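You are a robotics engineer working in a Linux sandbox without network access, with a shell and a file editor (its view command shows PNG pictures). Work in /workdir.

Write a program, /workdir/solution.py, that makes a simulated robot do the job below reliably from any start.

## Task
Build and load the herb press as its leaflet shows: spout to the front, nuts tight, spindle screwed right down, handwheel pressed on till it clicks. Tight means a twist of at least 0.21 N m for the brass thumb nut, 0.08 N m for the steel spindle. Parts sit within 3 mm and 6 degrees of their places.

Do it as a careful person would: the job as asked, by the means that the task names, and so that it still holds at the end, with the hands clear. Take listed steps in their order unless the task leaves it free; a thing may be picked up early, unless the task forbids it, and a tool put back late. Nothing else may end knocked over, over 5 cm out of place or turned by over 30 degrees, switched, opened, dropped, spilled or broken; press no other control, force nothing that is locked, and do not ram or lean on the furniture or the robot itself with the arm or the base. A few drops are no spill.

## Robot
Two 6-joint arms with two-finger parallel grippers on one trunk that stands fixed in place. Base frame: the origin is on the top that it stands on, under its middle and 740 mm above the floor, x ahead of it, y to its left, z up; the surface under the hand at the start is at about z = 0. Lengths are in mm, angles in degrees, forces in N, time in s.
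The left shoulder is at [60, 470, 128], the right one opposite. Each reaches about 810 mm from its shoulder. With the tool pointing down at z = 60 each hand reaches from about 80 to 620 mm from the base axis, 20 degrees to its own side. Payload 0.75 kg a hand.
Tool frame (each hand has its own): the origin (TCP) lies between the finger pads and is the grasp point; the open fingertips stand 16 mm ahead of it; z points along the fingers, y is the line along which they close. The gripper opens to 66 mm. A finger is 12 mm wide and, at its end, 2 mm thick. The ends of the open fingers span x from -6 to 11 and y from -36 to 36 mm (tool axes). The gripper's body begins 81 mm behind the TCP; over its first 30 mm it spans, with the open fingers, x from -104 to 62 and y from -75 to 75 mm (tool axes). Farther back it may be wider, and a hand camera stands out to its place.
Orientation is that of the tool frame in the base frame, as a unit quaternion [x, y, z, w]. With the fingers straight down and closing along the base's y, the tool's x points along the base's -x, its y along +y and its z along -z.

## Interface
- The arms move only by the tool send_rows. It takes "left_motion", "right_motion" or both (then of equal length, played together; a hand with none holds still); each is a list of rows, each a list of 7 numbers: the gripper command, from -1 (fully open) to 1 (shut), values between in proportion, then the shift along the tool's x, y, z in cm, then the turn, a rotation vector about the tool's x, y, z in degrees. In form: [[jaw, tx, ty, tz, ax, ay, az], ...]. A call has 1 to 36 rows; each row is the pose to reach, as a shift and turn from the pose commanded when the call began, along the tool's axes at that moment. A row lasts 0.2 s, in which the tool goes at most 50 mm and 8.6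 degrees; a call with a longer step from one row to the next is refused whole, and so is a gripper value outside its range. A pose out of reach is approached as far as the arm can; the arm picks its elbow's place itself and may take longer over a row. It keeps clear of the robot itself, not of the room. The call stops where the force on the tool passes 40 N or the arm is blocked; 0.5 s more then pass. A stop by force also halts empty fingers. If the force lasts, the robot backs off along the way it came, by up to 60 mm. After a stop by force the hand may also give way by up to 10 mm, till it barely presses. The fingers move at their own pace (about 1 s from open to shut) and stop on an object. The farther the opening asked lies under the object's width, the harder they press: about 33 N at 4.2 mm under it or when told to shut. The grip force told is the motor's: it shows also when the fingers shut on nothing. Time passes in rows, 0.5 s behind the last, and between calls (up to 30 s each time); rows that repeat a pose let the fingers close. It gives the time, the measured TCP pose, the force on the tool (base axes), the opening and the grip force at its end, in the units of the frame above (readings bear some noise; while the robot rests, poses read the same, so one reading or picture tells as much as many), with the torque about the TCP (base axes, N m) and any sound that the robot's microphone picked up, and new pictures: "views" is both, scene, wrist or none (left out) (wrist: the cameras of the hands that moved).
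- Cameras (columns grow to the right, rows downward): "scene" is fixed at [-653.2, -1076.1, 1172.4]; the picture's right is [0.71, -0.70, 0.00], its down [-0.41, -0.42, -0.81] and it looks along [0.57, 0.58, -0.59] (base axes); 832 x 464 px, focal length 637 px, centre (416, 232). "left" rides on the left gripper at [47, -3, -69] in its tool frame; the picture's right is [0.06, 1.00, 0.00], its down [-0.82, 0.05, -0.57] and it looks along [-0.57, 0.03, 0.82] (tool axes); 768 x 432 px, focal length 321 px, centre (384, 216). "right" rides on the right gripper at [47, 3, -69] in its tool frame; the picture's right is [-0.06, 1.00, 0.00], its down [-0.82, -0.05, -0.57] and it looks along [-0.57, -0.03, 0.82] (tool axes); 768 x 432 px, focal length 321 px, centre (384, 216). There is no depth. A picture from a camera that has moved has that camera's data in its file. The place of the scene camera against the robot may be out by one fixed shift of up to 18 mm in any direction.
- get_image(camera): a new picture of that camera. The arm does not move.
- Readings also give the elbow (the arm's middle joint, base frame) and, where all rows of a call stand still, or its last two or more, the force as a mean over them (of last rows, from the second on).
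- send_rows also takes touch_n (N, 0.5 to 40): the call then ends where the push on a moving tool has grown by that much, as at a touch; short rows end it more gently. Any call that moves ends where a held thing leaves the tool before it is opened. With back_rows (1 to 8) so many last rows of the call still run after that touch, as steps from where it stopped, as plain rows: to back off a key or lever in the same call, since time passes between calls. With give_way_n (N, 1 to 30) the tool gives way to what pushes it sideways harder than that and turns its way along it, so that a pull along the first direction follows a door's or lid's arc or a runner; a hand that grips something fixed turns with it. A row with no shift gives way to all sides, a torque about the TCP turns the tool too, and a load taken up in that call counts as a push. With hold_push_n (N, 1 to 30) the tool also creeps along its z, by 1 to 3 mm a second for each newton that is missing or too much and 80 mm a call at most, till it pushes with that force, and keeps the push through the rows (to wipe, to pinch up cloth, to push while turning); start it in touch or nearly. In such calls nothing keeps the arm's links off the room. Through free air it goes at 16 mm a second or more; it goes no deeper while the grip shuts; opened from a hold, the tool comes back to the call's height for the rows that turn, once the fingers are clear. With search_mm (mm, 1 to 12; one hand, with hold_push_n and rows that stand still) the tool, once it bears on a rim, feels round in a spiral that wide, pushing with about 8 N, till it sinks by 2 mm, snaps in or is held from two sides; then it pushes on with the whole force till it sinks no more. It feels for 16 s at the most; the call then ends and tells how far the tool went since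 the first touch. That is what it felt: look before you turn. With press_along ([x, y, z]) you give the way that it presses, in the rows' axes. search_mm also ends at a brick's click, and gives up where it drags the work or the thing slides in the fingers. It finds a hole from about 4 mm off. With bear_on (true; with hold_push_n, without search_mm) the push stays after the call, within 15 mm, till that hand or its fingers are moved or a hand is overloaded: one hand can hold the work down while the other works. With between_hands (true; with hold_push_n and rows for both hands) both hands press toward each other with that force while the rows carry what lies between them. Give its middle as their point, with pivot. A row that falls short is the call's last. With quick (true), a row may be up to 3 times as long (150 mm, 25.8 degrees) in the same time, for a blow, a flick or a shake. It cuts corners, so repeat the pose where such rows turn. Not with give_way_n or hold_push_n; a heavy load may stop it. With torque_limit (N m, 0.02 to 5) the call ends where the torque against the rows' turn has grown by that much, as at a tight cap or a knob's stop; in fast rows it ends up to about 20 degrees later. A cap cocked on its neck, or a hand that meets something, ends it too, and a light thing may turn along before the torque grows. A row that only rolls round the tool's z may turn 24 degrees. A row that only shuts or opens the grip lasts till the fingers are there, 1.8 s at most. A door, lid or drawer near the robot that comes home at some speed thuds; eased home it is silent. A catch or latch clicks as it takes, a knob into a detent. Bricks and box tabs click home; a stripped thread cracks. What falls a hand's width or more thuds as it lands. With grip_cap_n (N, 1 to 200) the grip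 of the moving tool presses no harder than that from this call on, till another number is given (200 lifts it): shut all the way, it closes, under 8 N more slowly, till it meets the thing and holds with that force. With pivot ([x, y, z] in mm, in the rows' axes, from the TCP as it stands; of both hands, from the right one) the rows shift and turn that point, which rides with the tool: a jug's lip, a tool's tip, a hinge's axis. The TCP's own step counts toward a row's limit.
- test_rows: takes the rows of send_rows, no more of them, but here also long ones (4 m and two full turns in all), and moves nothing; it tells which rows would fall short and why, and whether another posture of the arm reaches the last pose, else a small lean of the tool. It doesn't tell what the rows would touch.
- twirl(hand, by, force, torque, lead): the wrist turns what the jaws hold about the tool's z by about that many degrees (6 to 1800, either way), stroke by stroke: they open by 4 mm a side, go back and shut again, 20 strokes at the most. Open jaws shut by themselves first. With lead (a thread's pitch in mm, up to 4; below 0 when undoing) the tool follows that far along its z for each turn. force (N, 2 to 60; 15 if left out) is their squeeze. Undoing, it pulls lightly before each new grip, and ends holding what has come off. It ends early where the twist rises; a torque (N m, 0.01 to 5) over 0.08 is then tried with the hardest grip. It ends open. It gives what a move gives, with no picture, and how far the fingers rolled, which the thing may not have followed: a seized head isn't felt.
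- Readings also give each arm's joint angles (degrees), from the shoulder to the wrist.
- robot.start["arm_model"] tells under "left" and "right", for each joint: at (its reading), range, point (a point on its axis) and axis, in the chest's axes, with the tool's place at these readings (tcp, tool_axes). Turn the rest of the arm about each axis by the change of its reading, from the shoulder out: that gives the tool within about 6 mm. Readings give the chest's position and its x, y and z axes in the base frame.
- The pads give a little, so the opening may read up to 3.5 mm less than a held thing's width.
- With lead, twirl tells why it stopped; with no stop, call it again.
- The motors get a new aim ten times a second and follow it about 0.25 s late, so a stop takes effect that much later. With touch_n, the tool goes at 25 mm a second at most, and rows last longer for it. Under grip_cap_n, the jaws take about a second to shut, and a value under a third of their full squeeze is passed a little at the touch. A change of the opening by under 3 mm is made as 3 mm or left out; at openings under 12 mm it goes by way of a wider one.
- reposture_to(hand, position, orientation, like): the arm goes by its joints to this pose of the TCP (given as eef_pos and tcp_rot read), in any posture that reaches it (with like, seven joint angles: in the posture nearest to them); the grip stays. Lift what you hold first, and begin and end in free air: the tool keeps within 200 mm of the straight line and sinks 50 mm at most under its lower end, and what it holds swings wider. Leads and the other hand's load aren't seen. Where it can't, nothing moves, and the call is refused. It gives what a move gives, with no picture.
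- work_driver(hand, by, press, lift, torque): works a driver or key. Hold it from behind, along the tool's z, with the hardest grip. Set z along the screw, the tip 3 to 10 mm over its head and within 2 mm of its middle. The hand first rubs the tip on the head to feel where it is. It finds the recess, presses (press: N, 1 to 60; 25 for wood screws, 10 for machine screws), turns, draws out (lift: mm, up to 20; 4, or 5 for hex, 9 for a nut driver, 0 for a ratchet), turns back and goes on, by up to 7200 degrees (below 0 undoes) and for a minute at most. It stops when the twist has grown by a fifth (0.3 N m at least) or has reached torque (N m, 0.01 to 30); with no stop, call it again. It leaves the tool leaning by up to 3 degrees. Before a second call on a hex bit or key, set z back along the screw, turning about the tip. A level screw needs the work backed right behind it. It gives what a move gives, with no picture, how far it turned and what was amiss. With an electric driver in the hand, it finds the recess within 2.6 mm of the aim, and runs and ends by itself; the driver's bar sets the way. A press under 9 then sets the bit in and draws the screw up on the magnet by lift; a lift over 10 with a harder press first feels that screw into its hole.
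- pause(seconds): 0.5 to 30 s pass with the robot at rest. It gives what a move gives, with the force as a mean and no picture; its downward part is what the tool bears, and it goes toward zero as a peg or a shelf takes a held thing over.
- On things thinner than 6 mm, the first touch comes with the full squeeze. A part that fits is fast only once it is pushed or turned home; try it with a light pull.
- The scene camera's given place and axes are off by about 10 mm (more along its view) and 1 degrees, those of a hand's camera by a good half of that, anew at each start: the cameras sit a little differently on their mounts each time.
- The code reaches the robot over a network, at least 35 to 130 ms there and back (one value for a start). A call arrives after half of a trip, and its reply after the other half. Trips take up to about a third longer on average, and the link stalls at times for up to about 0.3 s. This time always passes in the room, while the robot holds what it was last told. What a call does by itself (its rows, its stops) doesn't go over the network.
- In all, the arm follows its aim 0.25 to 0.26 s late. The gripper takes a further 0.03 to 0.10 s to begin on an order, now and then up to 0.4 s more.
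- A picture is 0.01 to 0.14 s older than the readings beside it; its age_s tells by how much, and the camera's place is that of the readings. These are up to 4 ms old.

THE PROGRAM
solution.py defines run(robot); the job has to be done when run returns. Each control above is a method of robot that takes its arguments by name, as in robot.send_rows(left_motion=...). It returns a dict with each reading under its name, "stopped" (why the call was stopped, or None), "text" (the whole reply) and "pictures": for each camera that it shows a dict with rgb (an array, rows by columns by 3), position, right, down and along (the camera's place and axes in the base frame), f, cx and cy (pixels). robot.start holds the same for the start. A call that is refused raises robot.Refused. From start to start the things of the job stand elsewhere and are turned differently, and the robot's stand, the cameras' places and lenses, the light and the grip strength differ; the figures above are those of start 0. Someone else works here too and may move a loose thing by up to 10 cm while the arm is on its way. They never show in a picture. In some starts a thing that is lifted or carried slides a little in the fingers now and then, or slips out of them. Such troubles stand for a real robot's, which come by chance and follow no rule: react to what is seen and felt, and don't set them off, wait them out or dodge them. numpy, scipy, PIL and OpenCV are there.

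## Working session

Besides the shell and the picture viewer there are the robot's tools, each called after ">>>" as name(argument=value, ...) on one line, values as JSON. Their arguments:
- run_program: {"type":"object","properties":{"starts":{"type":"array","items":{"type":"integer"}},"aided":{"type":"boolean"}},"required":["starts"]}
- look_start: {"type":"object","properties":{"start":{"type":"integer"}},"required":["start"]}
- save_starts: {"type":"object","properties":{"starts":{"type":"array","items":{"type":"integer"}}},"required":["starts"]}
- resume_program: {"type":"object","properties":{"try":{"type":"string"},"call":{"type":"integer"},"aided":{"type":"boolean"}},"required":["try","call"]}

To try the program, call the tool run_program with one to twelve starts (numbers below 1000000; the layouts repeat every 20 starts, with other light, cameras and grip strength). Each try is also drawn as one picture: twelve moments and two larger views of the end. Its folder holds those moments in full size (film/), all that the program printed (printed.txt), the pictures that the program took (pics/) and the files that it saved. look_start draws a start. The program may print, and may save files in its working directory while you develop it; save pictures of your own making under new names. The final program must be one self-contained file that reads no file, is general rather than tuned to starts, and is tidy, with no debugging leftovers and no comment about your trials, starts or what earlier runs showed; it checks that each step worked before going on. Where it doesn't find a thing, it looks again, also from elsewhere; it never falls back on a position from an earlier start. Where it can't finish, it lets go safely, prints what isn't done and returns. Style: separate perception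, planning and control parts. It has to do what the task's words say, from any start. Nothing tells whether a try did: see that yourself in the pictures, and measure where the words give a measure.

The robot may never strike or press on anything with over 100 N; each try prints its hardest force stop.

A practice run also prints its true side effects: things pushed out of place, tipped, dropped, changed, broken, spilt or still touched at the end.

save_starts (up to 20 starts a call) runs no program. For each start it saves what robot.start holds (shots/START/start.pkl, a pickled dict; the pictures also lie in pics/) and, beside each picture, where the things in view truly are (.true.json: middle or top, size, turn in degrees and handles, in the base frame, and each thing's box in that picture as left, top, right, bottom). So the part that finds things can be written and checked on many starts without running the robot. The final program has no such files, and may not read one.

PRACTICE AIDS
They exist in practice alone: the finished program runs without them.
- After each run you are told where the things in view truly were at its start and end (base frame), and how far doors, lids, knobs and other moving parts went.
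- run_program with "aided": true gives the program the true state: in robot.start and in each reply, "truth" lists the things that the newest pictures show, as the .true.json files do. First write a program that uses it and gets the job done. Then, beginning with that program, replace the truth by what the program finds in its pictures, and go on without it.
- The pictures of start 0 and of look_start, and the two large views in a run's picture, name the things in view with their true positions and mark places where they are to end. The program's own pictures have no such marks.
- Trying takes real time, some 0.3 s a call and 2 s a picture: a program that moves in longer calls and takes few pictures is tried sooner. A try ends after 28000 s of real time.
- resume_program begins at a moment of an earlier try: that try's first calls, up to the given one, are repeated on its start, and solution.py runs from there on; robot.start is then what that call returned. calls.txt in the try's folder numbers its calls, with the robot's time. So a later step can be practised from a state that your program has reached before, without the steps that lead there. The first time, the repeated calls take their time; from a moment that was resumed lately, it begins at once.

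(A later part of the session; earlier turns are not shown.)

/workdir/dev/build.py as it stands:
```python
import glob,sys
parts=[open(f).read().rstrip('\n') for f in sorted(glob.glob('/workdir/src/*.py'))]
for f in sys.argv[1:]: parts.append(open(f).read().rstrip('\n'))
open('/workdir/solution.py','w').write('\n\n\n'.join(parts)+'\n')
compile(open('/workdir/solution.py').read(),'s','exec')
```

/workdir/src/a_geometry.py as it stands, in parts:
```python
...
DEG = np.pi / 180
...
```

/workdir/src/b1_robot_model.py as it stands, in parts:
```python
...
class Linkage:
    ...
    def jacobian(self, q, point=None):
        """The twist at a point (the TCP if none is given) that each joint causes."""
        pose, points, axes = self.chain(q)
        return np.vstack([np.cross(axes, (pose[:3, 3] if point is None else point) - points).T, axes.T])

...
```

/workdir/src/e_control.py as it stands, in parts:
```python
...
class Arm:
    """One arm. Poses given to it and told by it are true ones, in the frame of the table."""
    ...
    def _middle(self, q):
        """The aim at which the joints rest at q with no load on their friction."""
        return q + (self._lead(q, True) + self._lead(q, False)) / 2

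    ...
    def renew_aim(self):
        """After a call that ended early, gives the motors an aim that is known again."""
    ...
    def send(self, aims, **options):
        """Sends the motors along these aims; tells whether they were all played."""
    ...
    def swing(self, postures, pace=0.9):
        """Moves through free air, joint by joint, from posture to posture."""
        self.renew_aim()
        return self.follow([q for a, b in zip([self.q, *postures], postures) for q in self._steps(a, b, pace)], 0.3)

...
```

```bash
cd /workdir; cat runs/018_start2/trace.txt
```

```text
rep0      | 0.00  0.00  0.00  0.00  0.00  0.00| 0.00  0.00  0.00  0.00  0.00  0.00| 5.67 -1.10 -2.69  1.12 -0.90  4.01|-7.67  5.03  6.11 -2.12  3.22 -0.89
centre    |-5.51 -0.38  1.28 -1.39  0.19 -4.49|-0.03 -0.01 -0.78 -0.47 -0.57 -0.62| 0.19 -1.47 -0.64  0.20 -0.14  0.14|-8.15  6.85  7.36 -2.39  3.65 -0.94
rows1     |-0.05  0.01 -0.01 -0.02 -0.31 -0.27|-0.05  0.02 -0.01 -0.02 -0.31 -0.27| 0.19 -1.47 -0.64  0.20 -0.14  0.14|-6.77  5.42  5.90 -1.91  2.82 -0.95
rows1     | 0.00  2.40  0.00  0.00  0.00  0.00|-0.19  1.17 -1.36  0.00  0.05  0.08| 0.38 -0.24  0.73  0.20 -0.19  0.06|-7.44  0.77  3.98 -1.70  3.25 -0.79
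rows1     | 0.00 -2.40  0.00  0.00  0.00  0.00|-0.04 -0.06  0.08  0.02 -0.04 -0.01| 0.41 -2.59  0.65  0.18 -0.14  0.06|-7.44  4.02  4.07 -2.18  1.58 -0.86
rows1     | 0.00  2.40  0.00  0.00  0.00  0.00| 0.00  0.07 -0.01 -0.02  0.01 -0.00| 0.41 -0.26  0.66  0.20 -0.15  0.07|-7.91  0.71  3.98 -1.81  3.35 -0.76
centre    |-0.29 -0.70 -2.96 -0.01  0.74  0.18|-0.07  0.53 -1.67 -0.01  0.73  0.11| 0.19 -1.49 -0.64  0.20 -0.14  0.14|-0.26 -0.58 -0.52  0.05 -0.35 -0.05
rows8     | 0.00 -1.20  0.00  0.00  0.00  0.00| 0.02 -0.12 -0.15  0.01  0.54 -0.11| 0.17 -2.56 -0.49  0.20 -0.68  0.25| 0.29  0.97  0.64  0.16  0.13  0.00
rows8     | 0.00  2.40  0.00  0.00  0.00  0.00|-0.11  0.65  0.39 -0.00 -0.72  0.01| 0.28 -0.81 -0.88  0.20  0.04  0.24|-0.41 -0.61 -0.05 -0.05  0.27  0.02
rows8     | 0.00 -2.40  0.00  0.00  0.00  0.00| 0.13 -0.22 -0.71 -0.08  0.80  0.03| 0.15 -2.99 -0.18  0.28 -0.76  0.21|-0.32 -0.51 -0.88 -0.15 -0.72 -0.02
rows8     | 0.00  2.40  0.00  0.00  0.00  0.00|-0.04 -0.06  0.89 -0.12 -0.87 -0.01| 0.18 -0.53 -1.07  0.40  0.11  0.23|-0.66 -1.20 -0.70 -0.15 -0.14 -0.00
centre    | 5.93 -3.58  1.85  1.71 -0.96  4.99| 1.16 -2.28  2.54  1.10 -0.38  5.67| 4.95 -1.83 -1.75  1.01 -0.47 -0.46|-6.27  2.65  2.03 -1.51  0.63  0.02
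rep       | 0.00 -1.20  0.00  0.00  0.00  0.00| 0.00  0.00  0.00  0.00  0.00  0.00| 4.95 -3.03 -1.75  1.01 -0.47 -0.46|-6.27  2.65  2.03 -1.51  0.63  0.02
rep       | 0.00  2.40  0.00  0.00  0.00  0.00| 0.00  0.00  0.00  0.00  0.00  0.00| 4.95 -0.63 -1.75  1.01 -0.47 -0.46|-6.27  2.65  2.03 -1.51  0.63  0.02
rep       | 0.00 -2.40  0.00  0.00  0.00  0.00| 0.00  0.00  0.00  0.00  0.00  0.00| 4.95 -3.03 -1.75  1.01 -0.47 -0.46|-6.27  2.65  2.03 -1.51  0.63  0.02
rep       | 0.00  2.40  0.00  0.00  0.00  0.00| 0.00  0.00  0.00  0.00  0.00  0.00| 4.95 -0.63 -1.75  1.01 -0.47 -0.46|-6.27  2.65  2.03 -1.51  0.63  0.02
centre    | 0.00 -1.20  0.00  0.00  0.00  0.00| 0.26 -0.66 -0.44 -0.20  0.76 -0.78| 4.69 -1.17 -1.32  1.22 -1.23  0.32|-5.01  6.68  5.61 -1.36  2.45 -0.04
elbow     | 0.00  0.00  0.30  0.00  0.00  0.00| 0.01  0.02  0.13 -0.00 -0.57  0.19| 4.67 -1.18 -1.15  1.22 -0.65  0.13|-6.71  3.30  2.32 -1.75  0.64  0.03
elbow     | 0.00  0.00  0.30  0.00  0.00  0.00|-0.02 -0.01  0.09  0.01 -0.11  0.11| 4.69 -1.18 -0.94  1.21 -0.54  0.03|-6.10  3.60  2.45 -1.53  0.55  0.01
elbow     | 0.00  0.00  0.30  0.00  0.00  0.00|-0.10 -0.24  1.02 -0.01 -0.27  1.01| 4.79 -0.94 -1.66  1.21 -0.27 -0.99|-5.89  2.90  2.21 -1.50  0.73  0.19
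elbow     | 0.00  0.00  0.30  0.00  0.00  0.00| 0.01  0.00 -0.01  0.00  0.10 -0.03| 4.78 -0.94 -1.35  1.21 -0.37 -0.96|-5.71  2.72  1.95 -1.39  0.54  0.18
elbow     | 0.00  0.00  0.30  0.00  0.00  0.00|-0.00 -0.12  0.39  0.00 -0.41  0.19| 4.78 -0.82 -1.44  1.21  0.04 -1.15|-6.26 -0.34 -0.67 -1.42 -0.63  0.26
elbow     | 0.00  0.00 -0.30  0.00  0.00  0.00| 0.03 -0.02 -0.01  0.02  0.35  0.03| 4.75 -0.80 -1.73  1.19 -0.31 -1.18|-5.73  3.42  2.97 -1.36  1.30  0.22
elbow     | 0.00  0.00 -0.30  0.00  0.00  0.00| 0.05 -0.04 -0.39 -0.00  0.63 -0.60| 4.71 -0.76 -1.64  1.19 -0.93 -0.58|-5.28  5.52  4.84 -1.36  2.20  0.05
elbow     | 0.00  0.00 -0.30  0.00  0.00  0.00|-0.02  0.05 -0.18  0.08 -0.10 -0.32| 4.73 -0.81 -1.76  1.11 -0.84 -0.26|-6.07  4.63  3.69 -1.55  1.47  0.10
elbow     | 0.00  0.00 -0.30  0.00  0.00  0.00| 0.03 -0.04 -0.10 -0.00 -0.08 -0.28| 4.70 -0.77 -1.96  1.11 -0.75  0.02|-5.99  6.45  5.38 -1.68  2.29  0.06
elbow     | 0.00  0.00 -0.30  0.00  0.00  0.00| 0.01  0.14 -0.61  0.00  0.01 -0.29| 4.69 -0.92 -1.64  1.11 -0.76  0.31|-6.15  4.41  3.41 -1.56  1.24 -0.01
elbow     | 0.00  0.00 -0.30  0.00  0.00  0.00|-0.01  0.01 -0.21  0.00 -0.02 -0.32| 4.70 -0.93 -1.74  1.11 -0.75  0.63|-6.54  5.23  3.63 -1.83  1.02 -0.08
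elbow     | 0.00  0.00 -0.30  0.00  0.00  0.00|-0.00 -0.02  0.00 -0.00  0.12  0.10| 4.70 -0.91 -2.04  1.11 -0.87  0.53|-6.00  6.44  5.33 -1.78  2.25 -0.05
elbow     | 0.00  0.00 -0.30  0.00  0.00  0.00| 0.02  0.08 -0.58  0.01  0.37 -0.19| 4.68 -0.99 -1.76  1.10 -1.24  0.72|-5.70  6.44  4.98 -1.64  1.89 -0.07
rep0      | 0.00  0.00  0.00  0.00  0.00  0.00| 0.01 -0.01 -0.30  0.18  0.00 -0.01| 0.09 -0.72 -0.82  0.16  0.03  0.33|-0.24  0.67  0.94 -0.06  0.42  0.02
centre    | 0.35  0.96 -0.72  0.09  0.03  0.02| 0.44  0.77 -0.66  0.31 -0.23  0.38| 0.00 -0.53 -0.88 -0.06  0.29 -0.03|-0.27  0.33  0.56 -0.07  0.26 -0.01
rows1     | 0.00 -1.20  0.00  0.00  0.00  0.00|-0.02 -0.02 -0.11  0.03  0.35  0.02| 0.02 -1.71 -0.77 -0.09 -0.06 -0.05|-0.03  0.33  0.36  0.02  0.09 -0.02
rows1     | 0.00  2.40  0.00  0.00  0.00  0.00|-0.01  0.97 -0.04  0.01  0.06 -0.02| 0.03 -0.28 -0.73 -0.10 -0.12 -0.03|-0.09  0.13  0.76  0.01  0.55  0.00
rows1     | 0.00 -2.40  0.00  0.00  0.00  0.00| 0.00 -1.22  0.08 -0.03 -0.31  0.01| 0.03 -1.46 -0.81 -0.07  0.19 -0.05| 0.01 -0.00 -1.14 -0.01 -0.90  0.02
rows1     | 0.00  2.40  0.00  0.00  0.00  0.00| 0.01  0.82  0.07 -0.02 -0.12 -0.01| 0.02  0.12 -0.88 -0.05  0.31 -0.03| 0.37 -0.37 -0.01  0.14  0.19 -0.00
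centre    | 0.00 -1.20  0.00  0.00  0.00  0.00| 0.01 -0.02 -0.53  0.11  0.37  0.20| 0.01 -1.05 -0.35 -0.16 -0.07 -0.23|-0.30  0.23  0.03 -0.13 -0.12 -0.01
rows8     | 0.00 -1.20  0.00  0.00  0.00  0.00| 0.01 -0.32 -0.05  0.00 -0.05 -0.39|-0.01 -1.94 -0.30 -0.16 -0.01  0.16| 0.17  0.11 -0.51  0.03 -0.46  0.01
rows8     | 0.00  2.40  0.00  0.00  0.00  0.00| 0.04  0.61  0.22 -0.09 -0.07 -0.00|-0.04 -0.15 -0.52 -0.08  0.06  0.16| 0.22 -0.92 -0.64  0.04 -0.04  0.00
rows8     | 0.00 -2.40  0.00  0.00  0.00  0.00|-0.05 -0.51 -0.09  0.09  0.23  0.00| 0.01 -2.04 -0.43 -0.17 -0.17  0.16|-0.10  0.79  0.10 -0.06 -0.36 -0.05
rows8     | 0.00  2.40  0.00  0.00  0.00  0.00| 0.02  0.70  0.03 -0.07  0.11  0.02|-0.01 -0.34 -0.46 -0.10 -0.28  0.14| 0.19  0.33  0.61  0.14  0.34 -0.01
centre    | 0.00 -1.20  0.00  0.00  0.00  0.00| 0.08 -0.08 -0.26 -0.04 -0.04  0.09|-0.09 -1.46 -0.20 -0.06 -0.24  0.06|-0.05  0.18 -0.16 -0.02 -0.28  0.03
rep       | 0.00 -1.20  0.00  0.00  0.00  0.00|-0.01 -0.67 -0.02  0.01  0.09  0.02|-0.08 -1.99 -0.18 -0.07 -0.32  0.04| 0.39 -0.26 -0.92  0.09 -0.67  0.00
rep       | 0.00  2.40  0.00  0.00  0.00  0.00| 0.01  0.69  0.05 -0.00 -0.20 -0.01|-0.10 -0.29 -0.23 -0.07 -0.12  0.05|-0.32 -0.64 -0.31 -0.19  0.11 -0.01
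rep       | 0.00 -2.40  0.00  0.00  0.00  0.00|-0.04 -0.66 -0.03  0.09  0.12  0.01|-0.06 -2.03 -0.19 -0.16 -0.24  0.04|-0.16 -0.12 -0.64 -0.08 -0.50 -0.01
rep       | 0.00  2.40  0.00  0.00  0.00  0.00| 0.02  0.74  0.02  0.00 -0.01 -0.01|-0.08 -0.37 -0.22 -0.16 -0.23  0.06| 0.08 -0.11  0.21  0.06  0.25  0.03
centre    | 0.00 -1.20  0.00  0.00  0.00  0.00|-0.19 -0.02 -0.22 -0.12 -0.02 -0.02| 0.11 -1.55  0.00 -0.03 -0.21  0.08|-0.05  0.41 -0.40 -0.01 -0.47 -0.01
elbow     | 0.00  0.00  0.30  0.00  0.00  0.00| 0.04 -0.02  0.32 -0.05 -0.08  0.02| 0.06 -1.53 -0.02  0.02 -0.13  0.06|-0.10  0.04 -0.81 -0.09 -0.73 -0.01
elbow     | 0.00  0.00  0.30  0.00  0.00  0.00| 0.02 -0.04  0.40 -0.01 -0.03  0.01| 0.04 -1.48 -0.12  0.03 -0.11  0.05|-0.04  0.22 -0.53 -0.01 -0.56  0.00
elbow     | 0.00  0.00  0.30  0.00  0.00  0.00| 0.00 -0.00  0.32  0.00  0.02  0.08| 0.04 -1.48 -0.14  0.03 -0.12 -0.03|-0.31 -0.03 -0.82 -0.16 -0.66  0.03
elbow     | 0.00  0.00  0.30  0.00  0.00  0.00|-0.00 -0.05  0.55 -0.01 -0.19  0.01| 0.05 -1.42 -0.39  0.04  0.07 -0.04|-0.07  0.28 -0.51 -0.03 -0.61  0.01
elbow     | 0.00  0.00  0.30  0.00  0.00  0.00|-0.00 -0.02 -0.00  0.00  0.09  0.00| 0.05 -1.41 -0.09  0.04 -0.03 -0.04|-0.21 -0.56 -1.03 -0.15 -0.63 -0.01
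elbow     | 0.00  0.00 -0.30  0.00  0.00  0.00| 0.01 -0.02 -0.02  0.01  0.26 -0.00| 0.04 -1.39 -0.38  0.03 -0.29 -0.04|-0.10  0.20 -0.15  0.01 -0.17  0.02
elbow     | 0.00  0.00 -0.30  0.00  0.00  0.00|-0.01 -0.02 -0.54  0.02  0.16  0.02| 0.05 -1.37 -0.14  0.01 -0.45 -0.06| 0.18  0.68  0.88  0.11  0.34 -0.02
elbow     | 0.00  0.00 -0.30  0.00  0.00  0.00| 0.01 -0.02 -0.17 -0.04  0.03 -0.03| 0.03 -1.35 -0.28  0.05 -0.48 -0.03|-0.33  0.33  0.56 -0.14  0.26 -0.03
elbow     | 0.00  0.00 -0.30  0.00  0.00  0.00|-0.01  0.02 -0.40  0.01  0.02 -0.01| 0.04 -1.37 -0.18  0.04 -0.50 -0.02| 0.33  0.54  0.79  0.20  0.34  0.01
elbow     | 0.00  0.00 -0.30  0.00  0.00  0.00| 0.01 -0.02 -0.18  0.01  0.00  0.03| 0.03 -1.35 -0.30  0.03 -0.50 -0.05| 0.00  0.45  0.62  0.04  0.27  0.02
elbow     | 0.00  0.00 -0.30  0.00  0.00  0.00|-0.00 -0.01 -0.22 -0.01  0.00 -0.01| 0.03 -1.34 -0.38  0.04 -0.50 -0.04|-0.15  0.25  0.55  0.01  0.31 -0.01
elbow     | 0.00  0.00 -0.30  0.00  0.00  0.00|-0.02 -0.01 -0.20  0.20 -0.20  0.02| 0.05 -1.33 -0.48 -0.16 -0.31 -0.06| 0.05  0.28  0.21  0.05  0.06 -0.01
elbow     | 0.00  0.00 -0.30  0.00  0.00  0.00| 0.01 -0.01 -0.17 -0.01  0.03 -0.03| 0.04 -1.32 -0.60 -0.15 -0.33 -0.03| 0.06  0.37  0.24  0.03  0.03 -0.03
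```

```bash
cd /workdir; cat > dev/x_t.py <<'E'
import pickle
def run(robot):
    arm=Arm(robot,'right');L=[]
    f=lambda a:' '.join(f'{x:5.2f}' for x in a/DEG)
    def rec(tag,a0,q0):
        open('trace.txt','a').write(f"{tag:7s}|{f((arm.aim-a0)[1:3])}|{f((arm.q-q0)[[1,2,4]])}|{f((arm.aim-arm.q)[[1,2,4]])}| {arm.reply.get('clock')}\n")
    def rows(tag,d,n,rest=2):
        a0,q0=arm.aim.copy(),arm.q.copy()
        arm.send([a0+np.array(d)*DEG*(k+1)/n for k in range(n)]+[a0+np.array(d)*DEG]*rest);rec(tag,a0,q0)
    def rep(tag,d):
        a0,q0=arm.aim.copy(),arm.q.copy()
        arm.aim=a0+np.array(d)*DEG;arm.aim_known=False;arm.renew_aim();rec(tag,a0,q0)
    arm.swing([np.array([20,10,90,0,80,46])*DEG])
    for Q in ([20,38,41,-7,93,46],[20,45,28,-7,97,46]):
        arm.swing([np.array(Q)*DEG])
        rep('rep0',[0]*6)
        def centre():
            a0,q0=arm.aim.copy(),arm.q.copy()
            m=arm._middle(np.array(Q)*DEG)
            arm.send([m+s*arm.SHAKE*1.5 for s in (-1.5,-1.5,1.2,1.2,-0.9,-.9,0.65,.65,-0.4,-.4,0.2,.2,0,0)]);rec('centre',a0,q0)
        for n in (1,12):
            centre()
            for d in (-1.5,3,-3,3): rows(f'rows{n}',[0,d,0,0,0,0],n)
        centre()
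        for d in (-1.5,3,-3,3,-3,3): rep('rep',[0,d,0,0,0,0])
        centre()
        for d in (.3,)*4+(-.3,)*7: rep('elbow',[0,0,d,0,0,0])
E
python3 dev/build.py dev/x_t.py
```

```text
(no output)
```

>>> run_program(starts=[2], aided=true)

```text
start 2: the program ran to its end; ended at 97 s after 64 calls; force stops 0; side effects: none; picture: runs/019_start2/film.png
truly, at the start (base frame, mm): drip pan middle [250.0, -125.0, 10.0], turned 26.0 degrees; brass sieve middle [329.0, 321.0, 27.0], turned -89.0 degrees; perforated cylinder middle [463.0, 43.0, 30.0], turned -40.0 degrees; herb bag middle [467.0, -159.0, 10.0], turned -123.0 degrees; white divider middle [331.0, 241.0, 25.0], turned -89.0 degrees; herb bag middle [399.0, -289.0, 10.0], turned 134.0 degrees; steel ram middle [462.0, -59.0, 15.0], turned -113.0 degrees; black pillar middle [466.0, 324.0, 59.0], turned -89.0 degrees; black pillar middle [467.0, 267.0, 59.0], turned -89.0 degrees; blue crossbeam middle [186.0, 44.0, 9.0], turned 166.0 degrees; brass thumb nut middle [401.0, 330.0, 18.0], turned -89.0 degrees; brass thumb nut middle [402.0, 280.0, 18.0], turned -89.0 degrees; steel spindle middle [411.0, 226.0, 47.0], turned -89.0 degrees; red handwheel middle [214.0, 151.0, 9.0], turned 165.0 degrees; wooden parts board middle [392.0, 277.0, 20.0], turned -89.0 degrees; green sprayer middle [280.0, -405.0, 46.0], turned -59.0 degrees
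truly, at the end (base frame, mm): drip pan middle [250.0, -125.0, 10.0], turned 26.0 degrees; brass sieve middle [329.0, 321.0, 27.0], turned -89.0 degrees; perforated cylinder middle [463.0, 43.0, 30.0], turned -40.0 degrees; herb bag middle [467.0, -159.0, 10.0], turned -123.0 degrees; white divider middle [331.0, 241.0, 25.0], turned -89.0 degrees; herb bag middle [399.0, -289.0, 10.0], turned 134.0 degrees; steel ram middle [462.0, -59.0, 15.0], turned -113.0 degrees; black pillar middle [466.0, 324.0, 59.0], turned -89.0 degrees; black pillar middle [467.0, 267.0, 59.0], turned -89.0 degrees; blue crossbeam middle [186.0, 44.0, 9.0], turned 166.0 degrees; brass thumb nut middle [401.0, 330.0, 18.0], turned -89.0 degrees; brass thumb nut middle [402.0, 280.0, 18.0], turned -89.0 degrees; steel spindle middle [411.0, 226.0, 47.0], turned -89.0 degrees; red handwheel middle [214.0, 151.0, 9.0], turned 165.0 degrees; wooden parts board middle [392.0, 277.0, 20.0], turned -89.0 degrees; press leaflet middle [629.0, 53.0, 133.0], turned -93.0 degrees
```

```bash
cd /workdir; cat runs/019_start2/trace.txt; tail -32 runs/019_start2/calls.txt | cut -c1-30 | tr '\n' ';'
```

```text
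rep0   | 0.00  0.00| 0.04 -0.09  0.08|-0.45 -0.91  0.33| 5.7
centre |-0.91  0.36|-0.03 -0.08  0.26|-1.33 -0.48 -0.13| 9.0
rows1  |-1.50  0.00|-0.08 -0.59  0.49|-2.75  0.11 -0.62| 10.3
rows1  | 3.00  0.00| 0.54  0.68 -0.80|-0.29 -0.57  0.18| 11.4
rows1  |-3.00  0.00|-0.71 -0.66  0.45|-2.58  0.09 -0.28| 12.6
rows1  | 3.00  0.00| 0.89  0.03 -0.16|-0.47  0.06 -0.12| 13.8
centre |-1.50  0.00|-0.55  0.99 -0.26|-1.42 -0.93  0.14| 17.1
rows12 |-1.50  0.00|-0.56 -0.90  0.44|-2.36 -0.03 -0.30| 20.5
rows12 | 3.00  0.00| 1.35 -0.07 -0.10|-0.71  0.04 -0.20| 23.9
rows12 |-3.00  0.00|-1.51  0.13  0.04|-2.21 -0.09 -0.24| 27.2
rows12 | 3.00  0.00| 1.45  0.26 -0.21|-0.65 -0.35 -0.04| 30.6
centre |-1.50  0.00|-0.54  0.37 -0.06|-1.61 -0.72  0.03| 34.0
rep    |-1.50  0.00|-0.77 -0.32  0.36|-2.33 -0.39 -0.34| 34.7
rep    | 3.00  0.00| 0.98 -0.01 -0.21|-0.32 -0.38 -0.13| 35.6
rep    |-3.00  0.00|-0.93 -0.03  0.08|-2.39 -0.35 -0.21| 36.4
rep    | 3.00  0.00| 0.77  0.08 -0.39|-0.16 -0.43  0.19| 37.2
rep    |-3.00  0.00|-0.93  0.02  0.17|-2.23 -0.45  0.02| 38.0
rep    | 3.00  0.00| 0.76  0.30 -0.36| 0.01 -0.76  0.37| 38.8
centre |-1.50  0.00| 0.23 -0.87  0.89|-1.72  0.11 -0.52| 42.2
elbow  | 0.00  0.30|-0.00  1.05 -0.85|-1.72 -0.64  0.32| 43.0
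elbow  | 0.00  0.30|-0.01  0.25 -0.04|-1.71 -0.59  0.37| 43.7
elbow  | 0.00  0.30| 0.00 -0.01  0.29|-1.71 -0.28  0.08| 44.5
elbow  | 0.00  0.30|-0.03  0.40 -0.08|-1.69 -0.37  0.16| 45.3
elbow  | 0.00 -0.30|-0.01  0.09 -0.01|-1.68 -0.77  0.17| 46.0
elbow  | 0.00 -0.30|-0.05 -0.31  0.26|-1.62 -0.76 -0.09| 46.8
elbow  | 0.00 -0.30|-0.02 -0.69  0.22|-1.61 -0.37 -0.31| 47.6
elbow  | 0.00 -0.30|-0.01 -0.06 -0.45|-1.60 -0.61  0.13| 48.4
elbow  | 0.00 -0.30|-0.05 -0.96  0.77|-1.55  0.06 -0.63| 49.1
elbow  | 0.00 -0.30| 0.02  0.31 -0.70|-1.57 -0.56  0.07| 49.9
elbow  | 0.00 -0.30|-0.05 -0.07  0.11|-1.52 -0.79 -0.04| 50.7
rep0   | 0.00  0.00| 0.10 -0.19  0.10|-1.14  0.53 -0.73| 52.4
centre |-1.01  0.60|-0.42  1.02 -0.65|-1.73  0.12 -0.48| 55.7
rows1  |-1.50  0.00|-1.01  0.17 -0.24|-2.21 -0.05 -0.24| 56.9
rows1  | 3.00  0.00| 2.02 -0.72  0.35|-1.24  0.66 -0.59| 58.1
rows1  |-3.00  0.00|-2.43  1.65 -0.91|-1.81 -0.99  0.32| 59.2
rows1  | 3.00  0.00| 1.91 -0.71  0.58|-0.72 -0.27 -0.26| 60.4
centre |-1.50  0.00|-0.92 -0.48  0.44|-1.30  0.21 -0.70| 63.8
rows12 |-1.50  0.00|-0.42  0.36 -0.45|-2.39 -0.15 -0.25| 67.1
rows12 | 3.00  0.00| 0.69  0.83 -0.62|-0.08 -0.98  0.37| 70.5
rows12 |-3.00  0.00|-0.94 -0.69  0.54|-2.14 -0.29 -0.16| 73.8
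rows12 | 3.00  0.00| 1.37  0.90 -0.77|-0.51 -1.19  0.61| 77.2
centre |-1.50  0.00|-0.37 -1.02  0.86|-1.65 -0.17 -0.25| 80.6
rep    |-1.50  0.00|-0.21 -0.60  0.40|-2.94  0.43 -0.65| 81.4
rep    | 3.00  0.00| 0.99  0.21 -0.08|-0.93  0.22 -0.57| 82.2
rep    |-3.00  0.00|-1.45  0.55 -0.33|-2.48 -0.33 -0.23| 83.0
rep    | 3.00  0.00| 0.77  0.35 -0.36|-0.25 -0.69  0.13| 83.8
rep    |-3.00  0.00|-0.01 -1.59  1.21|-3.24  0.91 -1.08| 84.6
rep    | 3.00  0.00| 0.12  1.19 -1.02|-0.36 -0.28 -0.05| 85.4
centre |-1.50  0.00|-0.10 -0.11  0.29|-1.76 -0.18 -0.34| 88.8
elbow  | 0.00  0.30| 0.05  0.44 -0.44|-1.80 -0.32  0.10| 89.6
elbow  | 0.00  0.30| 0.03  0.34 -0.06|-1.84 -0.36  0.16| 90.3
elbow  | 0.00  0.30|-0.04  0.97 -0.42|-1.80 -1.03  0.58| 91.1
elbow  | 0.00  0.30|-0.05 -0.25  0.83|-1.74 -0.47 -0.25| 91.9
elbow  | 0.00 -0.30|-0.06 -0.70  0.17|-1.69 -0.08 -0.42| 92.7
elbow  | 0.00 -0.30| 0.03 -0.02 -0.37|-1.72 -0.36 -0.05| 93.4
elbow  | 0.00 -0.30|-0.09 -0.51  0.38|-1.62 -0.15 -0.42| 94.2
elbow  | 0.00 -0.30| 0.02  0.01 -0.49|-1.64 -0.46  0.07| 95.0
elbow  | 0.00 -0.30|-0.12 -0.89  0.63|-1.53  0.13 -0.57| 95.8
elbow  | 0.00 -0.30| 0.00 -0.64  0.12|-1.53  0.47 -0.69| 96.5
elbow  | 0.00 -0.30| 0.05  0.03 -0.39|-1.57  0.14 -0.30| 97.3
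33 50.7 s reposture_to;34 51.6 s send_rows;35 52.4 s reposture_to;36 55.7 s send_rows;37 56.9 s send_rows;38 58.1 s send_rows;39 59.2 s send_rows;40 60.4 s send_rows;41 63.8 s send_rows;42 67.1 s send_rows;43 70.5 s send_rows;44 73.8 s send_rows;45 77.2 s send_rows;46 80.6 s send_rows;47 81.4 s reposture_to;48 82.2 s reposture_to;49 83.0 s reposture_to;50 83.8 s reposture_to;51 84.6 s reposture_to;52 85.4 s reposture_to;53 88.8 s send_rows;54 89.6 s reposture_to;55 90.3 s reposture_to;56 91.1 s reposture_to;57 91.9 s reposture_to;58 92.7 s reposture_to;59 93.4 s reposture_to;60 94.2 s reposture_to;61 95.0 s reposture_to;62 95.8 s reposture_to;63 96.5 s reposture_to;64 97.3 s reposture_to;
```

```bash
cd /workdir; cat > dev/x_t.py <<'E'
import pickle
def run(robot):
    arm=Arm(robot,'right');L=[]
    f=lambda a:' '.join(f'{x:5.2f}' for x in a/DEG)
    Q=np.array([20,45,28,-7,97,46])*DEG
    def rec(tag):
        r=arm.reply;F=np.r_[r['right_force'],np.array(r['right_moment'])*1000]
        tau=arm.linkage.jacobian(arm.q).T@F/1000
        open('trace.txt','a').write(f"{tag:5s}|{f((arm.aim-Q)[[1,2,4]])}|{f((arm.q-Q)[[0,1,2,3,4,5]])}|{f(tau[[1,2,4]]*DEG)}\n")
    def rows(tag,d,rest=3):
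        arm.send([m+np.array(d)*DEG]*rest);rec(tag)
    def rep(tag,d):
        arm.aim=m+np.array(d)*DEG;arm.aim_known=False;arm.renew_aim();rec(tag)
    arm.swing([np.array([20,10,90,0,80,46])*DEG])
    arm.swing([Q]);m=arm._middle(Q)
    for k in range(4): rep('same',[0]*6)
    for k in range(4): rows('same',[0]*6)
    for k in range(3): rep('A',[0,0,1,0,0,0]);rep('B',[0]*6)
    for k in range(3): rows('A',[0,0,1,0,0,0]);rows('B',[0]*6)
    for k in range(14): rows('rad',np.array([0,-.5,1,0,-.5,0])*.2*k)
    for k in range(8): rows('waist',np.array([0,-.5,1,0,-.5,0])*.2*13+[.5*k,0,0,0,0,0])
    for k in range(6): rows('roll',np.array([0,-.5,1,0,-.5,0])*.2*13+[3.5,0,0,0,0,5*k])
    open('t.txt','w').write(arm.reply['text'])
E
python3 dev/build.py dev/x_t.py
```

```text
(no output)
```

>>> run_program(starts=[2], aided=true)

```text
start 2: the program ran to its end; ended at 57 s after 51 calls; force stops 0; side effects: none; picture: runs/020_start2/film.png
truly, at the start (base frame, mm): drip pan middle [250.0, -125.0, 10.0], turned 26.0 degrees; brass sieve middle [329.0, 321.0, 27.0], turned -89.0 degrees; perforated cylinder middle [463.0, 43.0, 30.0], turned -40.0 degrees; herb bag middle [467.0, -159.0, 10.0], turned -123.0 degrees; white divider middle [331.0, 241.0, 25.0], turned -89.0 degrees; herb bag middle [399.0, -289.0, 10.0], turned 134.0 degrees; steel ram middle [462.0, -59.0, 15.0], turned -113.0 degrees; black pillar middle [466.0, 324.0, 59.0], turned -89.0 degrees; black pillar middle [467.0, 267.0, 59.0], turned -89.0 degrees; blue crossbeam middle [186.0, 44.0, 9.0], turned 166.0 degrees; brass thumb nut middle [401.0, 330.0, 18.0], turned -89.0 degrees; brass thumb nut middle [402.0, 280.0, 18.0], turned -89.0 degrees; steel spindle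 middle [411.0, 226.0, 47.0], turned -89.0 degrees; red handwheel middle [214.0, 151.0, 9.0], turned 165.0 degrees; wooden parts board middle [392.0, 277.0, 20.0], turned -89.0 degrees; green sprayer middle [280.0, -405.0, 46.0], turned -59.0 degrees
truly, at the end (base frame, mm): drip pan middle [250.0, -125.0, 10.0], turned 26.0 degrees; brass sieve middle [329.0, 321.0, 27.0], turned -89.0 degrees; perforated cylinder middle [463.0, 43.0, 30.0], turned -40.0 degrees; herb bag middle [467.0, -159.0, 10.0], turned -123.0 degrees; white divider middle [331.0, 241.0, 25.0], turned -89.0 degrees; herb bag middle [399.0, -289.0, 10.0], turned 134.0 degrees; steel ram middle [462.0, -59.0, 15.0], turned -113.0 degrees; black pillar middle [466.0, 324.0, 59.0], turned -89.0 degrees; black pillar middle [467.0, 267.0, 59.0], turned -89.0 degrees; blue crossbeam middle [186.0, 44.0, 9.0], turned 166.0 degrees; brass thumb nut middle [401.0, 330.0, 18.0], turned -89.0 degrees; brass thumb nut middle [402.0, 280.0, 18.0], turned -89.0 degrees; steel spindle middle [411.0, 226.0, 47.0], turned -89.0 degrees; red handwheel middle [214.0, 151.0, 9.0], turned 165.0 degrees; press leaflet middle [629.0, 53.0, 133.0], turned -93.0 degrees; wooden parts board middle [392.0, 277.0, 20.0], turned -89.0 degrees
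```

```bash
cd /workdir; cat runs/020_start2/trace.txt; cat runs/020_start2/t.txt | cut -c1-300
```

```text
same |-1.35 -0.45  0.01| 0.04  0.44  0.61  0.09 -0.42 -0.07| 0.08 -1.05 -1.48
same |-1.35 -0.45  0.01| 0.05  0.35  0.80  0.09 -0.54 -0.07|-0.11 -1.13 -1.48
same |-1.35 -0.45  0.01| 0.05  0.33  0.79  0.09 -0.53 -0.07| 0.04 -0.95 -1.33
same |-1.35 -0.45  0.01| 0.04  0.27  0.89  0.08 -0.59 -0.07|-0.51 -1.26 -1.35
same |-1.35 -0.45  0.01| 0.03  0.20  0.93  0.11 -0.56 -0.07| 0.12 -0.81 -1.18
same |-1.35 -0.45  0.01| 0.02  0.18  0.93  0.13 -0.55 -0.07|-0.14 -0.90 -1.13
same |-1.35 -0.45  0.01| 0.03  0.14  0.95  0.12 -0.57 -0.07|-0.03 -0.75 -0.99
same |-1.35 -0.45  0.01| 0.05  0.09  0.99  0.12 -0.60 -0.07|-0.63 -1.22 -1.21
A    |-1.35  0.55  0.01| 0.04  0.09  1.21  0.21 -0.48 -0.09|-1.04 -1.35 -1.14
B    |-1.35 -0.45  0.01| 0.02 -0.07 -0.97  0.08  0.71 -0.02| 0.60  1.00  0.98
A    |-1.35  0.55  0.01| 0.05  0.03  0.29  0.01  0.22 -0.10|-0.85 -0.72 -0.38
B    |-1.35 -0.45  0.01| 0.02  0.07  0.22  0.10 -0.06 -0.09|-0.14 -0.84 -1.04
A    |-1.35  0.55  0.01| 0.03  0.07  0.62  0.00  0.04 -0.09|-0.61 -0.69 -0.53
B    |-1.35 -0.45  0.01| 0.05  0.01  0.08  0.02 -0.03 -0.06|-0.30 -0.66 -0.70
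A    |-1.35  0.55  0.01| 0.03 -0.03  1.51  0.02 -0.19 -0.10| 0.38  0.30  0.12
B    |-1.35 -0.45  0.01| 0.03 -0.07 -0.45  0.01  0.56 -0.09|-0.51  0.08  0.50
A    |-1.35  0.55  0.01| 0.03  0.04  1.62  0.03 -0.41 -0.07|-0.39 -1.03 -1.14
B    |-1.35 -0.45  0.01| 0.04 -0.03  1.48 -0.01 -0.41 -0.07| 1.14  0.55 -0.05
A    |-1.35  0.55  0.01| 0.02 -0.02  2.19  0.03 -0.50 -0.10| 0.82  0.43 -0.01
B    |-1.35 -0.45  0.01| 0.04 -0.07  1.19  0.19 -0.73 -0.09|-0.40 -1.34 -1.54
rad  |-1.35 -0.45  0.01| 0.03 -0.10  1.20  0.19 -0.71 -0.10|-0.48 -1.15 -1.23
rad  |-1.45 -0.25 -0.09| 0.03 -0.13  1.23  0.19 -0.73 -0.10|-0.44 -1.12 -1.21
rad  |-1.55 -0.05 -0.19|-0.01 -0.21  1.32  0.20 -0.77 -0.10|-0.47 -1.12 -1.20
rad  |-1.65  0.15 -0.29|-0.00 -0.23  1.32  0.20 -0.75 -0.10|-0.42 -1.18 -1.32
rad  |-1.75  0.35 -0.39|-0.00 -0.25  1.31  0.20 -0.75 -0.10|-0.35 -0.89 -0.96
rad  |-1.85  0.55 -0.49|-0.00 -0.28  1.33  0.19 -0.78 -0.10|-0.21 -0.66 -0.74
rad  |-1.95  0.75 -0.59| 0.02 -0.30  1.93  0.20 -1.06 -0.11|-0.20 -1.13 -1.40
rad  |-2.05  0.95 -0.69| 0.01 -0.32  1.93  0.23 -1.05 -0.08|-0.67 -1.45 -1.49
rad  |-2.15  1.15 -0.79| 0.00 -0.39  2.02  0.23 -1.09 -0.08|-0.08 -0.93 -1.21
rad  |-2.25  1.35 -0.89|-0.02 -0.42  1.99  0.22 -1.10 -0.09|-0.42 -0.99 -1.04
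rad  |-2.35  1.55 -0.99|-0.02 -0.47  2.02  0.21 -1.11 -0.09|-0.07 -0.74 -0.96
rad  |-2.45  1.75 -1.09|-0.00 -0.51  2.02  0.21 -1.08 -0.09|-0.27 -0.79 -0.87
rad  |-2.55  1.95 -1.19|-0.00 -0.53  2.01  0.21 -1.08 -0.09|-0.28 -0.65 -0.69
rad  |-2.65  2.15 -1.29|-0.01 -0.54  2.10  0.22 -1.07 -0.09|-0.57 -1.42 -1.52
waist|-2.65  2.15 -1.29|-0.02 -0.59  2.13  0.22 -1.07 -0.06|-0.45 -1.21 -1.29
waist|-2.65  2.15 -1.29| 0.19 -0.70  1.02  0.20 -0.28 -0.17|-0.63 -0.86 -0.72
waist|-2.65  2.15 -1.29| 0.98 -0.65  1.93 -0.11 -1.00 -0.10|-0.57 -1.08 -1.03
waist|-2.65  2.15 -1.29| 1.39 -0.74  1.85 -0.12 -0.68 -0.06| 0.37  0.54  0.46
waist|-2.65  2.15 -1.29| 1.93 -0.78  1.72 -0.09 -0.60 -0.10| 0.58  0.03 -0.36
waist|-2.65  2.15 -1.29| 2.41 -0.78  2.61 -0.11 -1.11 -0.09| 0.64  0.21 -0.18
waist|-2.65  2.15 -1.29| 2.97 -0.82  2.88 -0.11 -1.42 -0.09|-0.69 -1.36 -1.31
waist|-2.65  2.15 -1.29| 3.25 -0.96  3.03  0.12 -1.50  0.01|-0.28 -1.26 -1.47
roll |-2.65  2.15 -1.29| 3.23 -0.99  3.02  0.19 -1.48  0.01|-0.11 -1.12 -1.41
roll |-2.65  2.15 -1.29| 3.31 -1.13  1.70  0.10 -0.48  4.73| 0.77  0.93  0.71
roll |-2.65  2.15 -1.29| 3.34 -1.12  2.19  0.09 -1.00  9.41| 0.43  0.14 -0.14
roll |-2.65  2.15 -1.29| 3.34 -1.11  1.01  0.10 -0.28 14.80|-0.12 -0.25 -0.24
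roll |-2.65  2.15 -1.29| 3.33 -1.11  1.72  0.19 -0.76 19.69|-0.88 -1.06 -0.80
roll |-2.65  2.15 -1.29| 3.34 -1.11  2.62  0.17 -1.27 24.69| 0.15 -0.28 -0.50
clock: 57.1
left_eef_pos: [275.7, 85.5, 275.6]
left_tcp_rot: [0.003, 1.0, 0.008, -0.003]
left_force: [-0.5, -0.3, 0.0]
left_mean force: [0.22, 0.16, 0.09]
left_moment: [0.0, -0.03, 0.02]
left_finger_gap: 65.9
left_grip_force: 0.1
left_joint angles: [60.8, 19.6, 0.0, 54.1, -0.1, 107.3, 60.4]
left_elbow: [135.9, 333.0, 391.0]
right_eef_pos: [596.0, -264.5, 187.6]
right_tcp_rot: [0.409, 0.906, 0.022, 0.101]
right_force: [2.2, 0.7, -0.1]
right_mean force: [3.32, 1.49, 0.73]
right_moment: [0.05, -0.03, 0.01]
right_finger_gap: 65.9
right_grip_force: 0.1
right_joint angles: [23.4, 43.9, 0.0, 30.6, -6.8, 95.7, 70.7]
right_elbow: [290.0, -370.9, 302.9]
right joints allow a turn about the tool's z of: [100.0, -240.0]
chest position: [0.1, 0.1, 128.1]
chest axes: [[1.0, 0.0, 0.0], [0.0, 1.0, 0.0], [0.0, 0.0, 1.0]]
```

```bash
cd /workdir; cat > dev/x_t.py <<'E'
import pickle
def run(robot):
    arm=Arm(robot,'right');L=[]
    Q=np.array([20,45,28,-7,97,46])*DEG
    arm.swing([np.array([20,10,90,0,80,46])*DEG])
    arm.swing([Q]);m=arm._middle(Q);arm.send([m]*10)
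    T=open('trace.txt','w',buffering=1)
    def series(tag,d,n=12,rows=1,rest=1,**k):
        out=[]
        for i in range(n):
            a=arm.aim.copy();s=np.array(d)*DEG*(1 if i<n/2 else -1)
            arm.send([a+s*(j+1)/rows for j in range(rows)]+[a+s]*rest,**k);out.append((arm.q[2]+arm.q[1]*2-Q[2]-Q[1]*2)/DEG*0+(arm.q[2]-Q[2])/DEG)
        print(f'{tag:16s}',' '.join(f'{x:5.2f}' for x in out),file=T)
    for mm in (.2,.4,.7,1,1.5,2.5,5): series(f'waist {mm}',[mm/10,0,0,0,0,0])
    series('waist 5 in 12',[.5,0,0,0,0,0],rows=12)
    series('waist 5 in 20',[.5,0,0,0,0,0],rows=19)
    for dg in (.1,.3,.6,1.2,3): series(f'roll {dg}',[0,0,0,0,0,dg])
    series('touch 5',[.5,0,0,0,0,0],touch_n=30)
E
python3 dev/build.py dev/x_t.py
```

```text
(no output)
```

>>> run_program(starts=[2], aided=true)

```text
start 2: the program ran to its end; ended at 251 s after 184 calls; force stops 0; side effects: none; picture: runs/021_start2/film.png
truly, at the start (base frame, mm): drip pan middle [250.0, -125.0, 10.0], turned 26.0 degrees; brass sieve middle [329.0, 321.0, 27.0], turned -89.0 degrees; perforated cylinder middle [463.0, 43.0, 30.0], turned -40.0 degrees; herb bag middle [467.0, -159.0, 10.0], turned -123.0 degrees; white divider middle [331.0, 241.0, 25.0], turned -89.0 degrees; herb bag middle [399.0, -289.0, 10.0], turned 134.0 degrees; steel ram middle [462.0, -59.0, 15.0], turned -113.0 degrees; black pillar middle [466.0, 324.0, 59.0], turned -89.0 degrees; black pillar middle [467.0, 267.0, 59.0], turned -89.0 degrees; blue crossbeam middle [186.0, 44.0, 9.0], turned 166.0 degrees; brass thumb nut middle [401.0, 330.0, 18.0], turned -89.0 degrees; brass thumb nut middle [402.0, 280.0, 18.0], turned -89.0 degrees; steel spindle middle [411.0, 226.0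, 47.0], turned -89.0 degrees; red handwheel middle [214.0, 151.0, 9.0], turned 165.0 degrees; wooden parts board middle [392.0, 277.0, 20.0], turned -89.0 degrees; green sprayer middle [280.0, -405.0, 46.0], turned -59.0 degrees
truly, at the end (base frame, mm): drip pan middle [250.0, -125.0, 10.0], turned 26.0 degrees; brass sieve middle [329.0, 321.0, 27.0], turned -89.0 degrees; perforated cylinder middle [463.0, 43.0, 30.0], turned -40.0 degrees; herb bag middle [467.0, -159.0, 10.0], turned -123.0 degrees; white divider middle [331.0, 241.0, 25.0], turned -89.0 degrees; herb bag middle [399.0, -289.0, 10.0], turned 134.0 degrees; steel ram middle [462.0, -59.0, 15.0], turned -113.0 degrees; black pillar middle [466.0, 324.0, 59.0], turned -89.0 degrees; black pillar middle [467.0, 267.0, 59.0], turned -89.0 degrees; blue crossbeam middle [186.0, 44.0, 9.0], turned 166.0 degrees; brass thumb nut middle [401.0, 330.0, 18.0], turned -89.0 degrees; brass thumb nut middle [402.0, 280.0, 18.0], turned -89.0 degrees; steel spindle middle [411.0, 226.0, 47.0], turned -89.0 degrees; red handwheel middle [214.0, 151.0, 9.0], turned 165.0 degrees; wooden parts board middle [392.0, 277.0, 20.0], turned -89.0 degrees; press leaflet middle [629.0, 53.0, 133.0], turned -93.0 degrees
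```

```bash
cd /workdir; cat runs/021_start2/trace.txt
```

```text
waist 0.2         0.32  0.59  0.38  0.34  0.28  0.30  0.42  0.41  0.72  0.53  0.51  0.50
waist 0.4         0.43  0.39  0.33  0.19  0.21  0.20  0.19  0.13  0.12  0.11  0.11  0.08
waist 0.7         0.01  0.03  0.01 -0.00  0.37  0.42  0.39  0.32  0.25  0.31  0.29  0.27
waist 1           0.20  0.07  0.11  0.28  0.34  0.74  0.80  0.72 -1.68 -1.72 -1.77 -0.59
waist 1.5        -1.42 -1.07 -0.68 -0.60 -0.60 -1.48 -1.21 -1.21 -0.20 -0.08 -0.08  0.12
waist 2.5        -0.44 -1.00 -1.62 -0.47  0.22 -1.02 -0.83 -0.79  0.00 -0.91 -1.19 -1.68
waist 5          -0.83 -1.60 -0.20  0.32  0.01 -0.81  0.02 -0.11 -0.41 -0.20  0.12 -0.71
waist 5 in 12    -0.65 -0.78 -0.11  0.78  0.33 -1.18  0.30 -0.28  0.39 -0.52  1.93 -0.69
waist 5 in 20    -0.65  1.32 -0.66  1.12  0.73  0.70  0.59 -0.51  0.11 -0.37  0.51  0.82
roll 0.1         -0.06 -0.69 -0.70  0.50  0.50  0.50  0.57  0.60  0.60  0.63  0.63  0.21
roll 0.3          0.31  0.29  0.29  0.28 -0.48  0.10  0.29  0.28  0.28  0.32  0.32  0.29
roll 0.6          0.01  0.18 -0.18 -0.20  0.30 -0.20  0.10  0.30 -0.96 -0.51  0.20  1.10
roll 1.2          0.23  0.52  0.60  0.59  0.49  1.61  0.29 -0.20  0.58  0.60  0.10  0.61
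roll 3            0.42 -0.01 -0.74 -0.69 -0.07 -1.99 -1.08  0.18  0.23  0.32  0.09  0.20
touch 5           0.11 -0.62  0.42  0.21 -0.76 -0.80  0.22 -0.19 -0.12 -0.41  0.70  0.82
```

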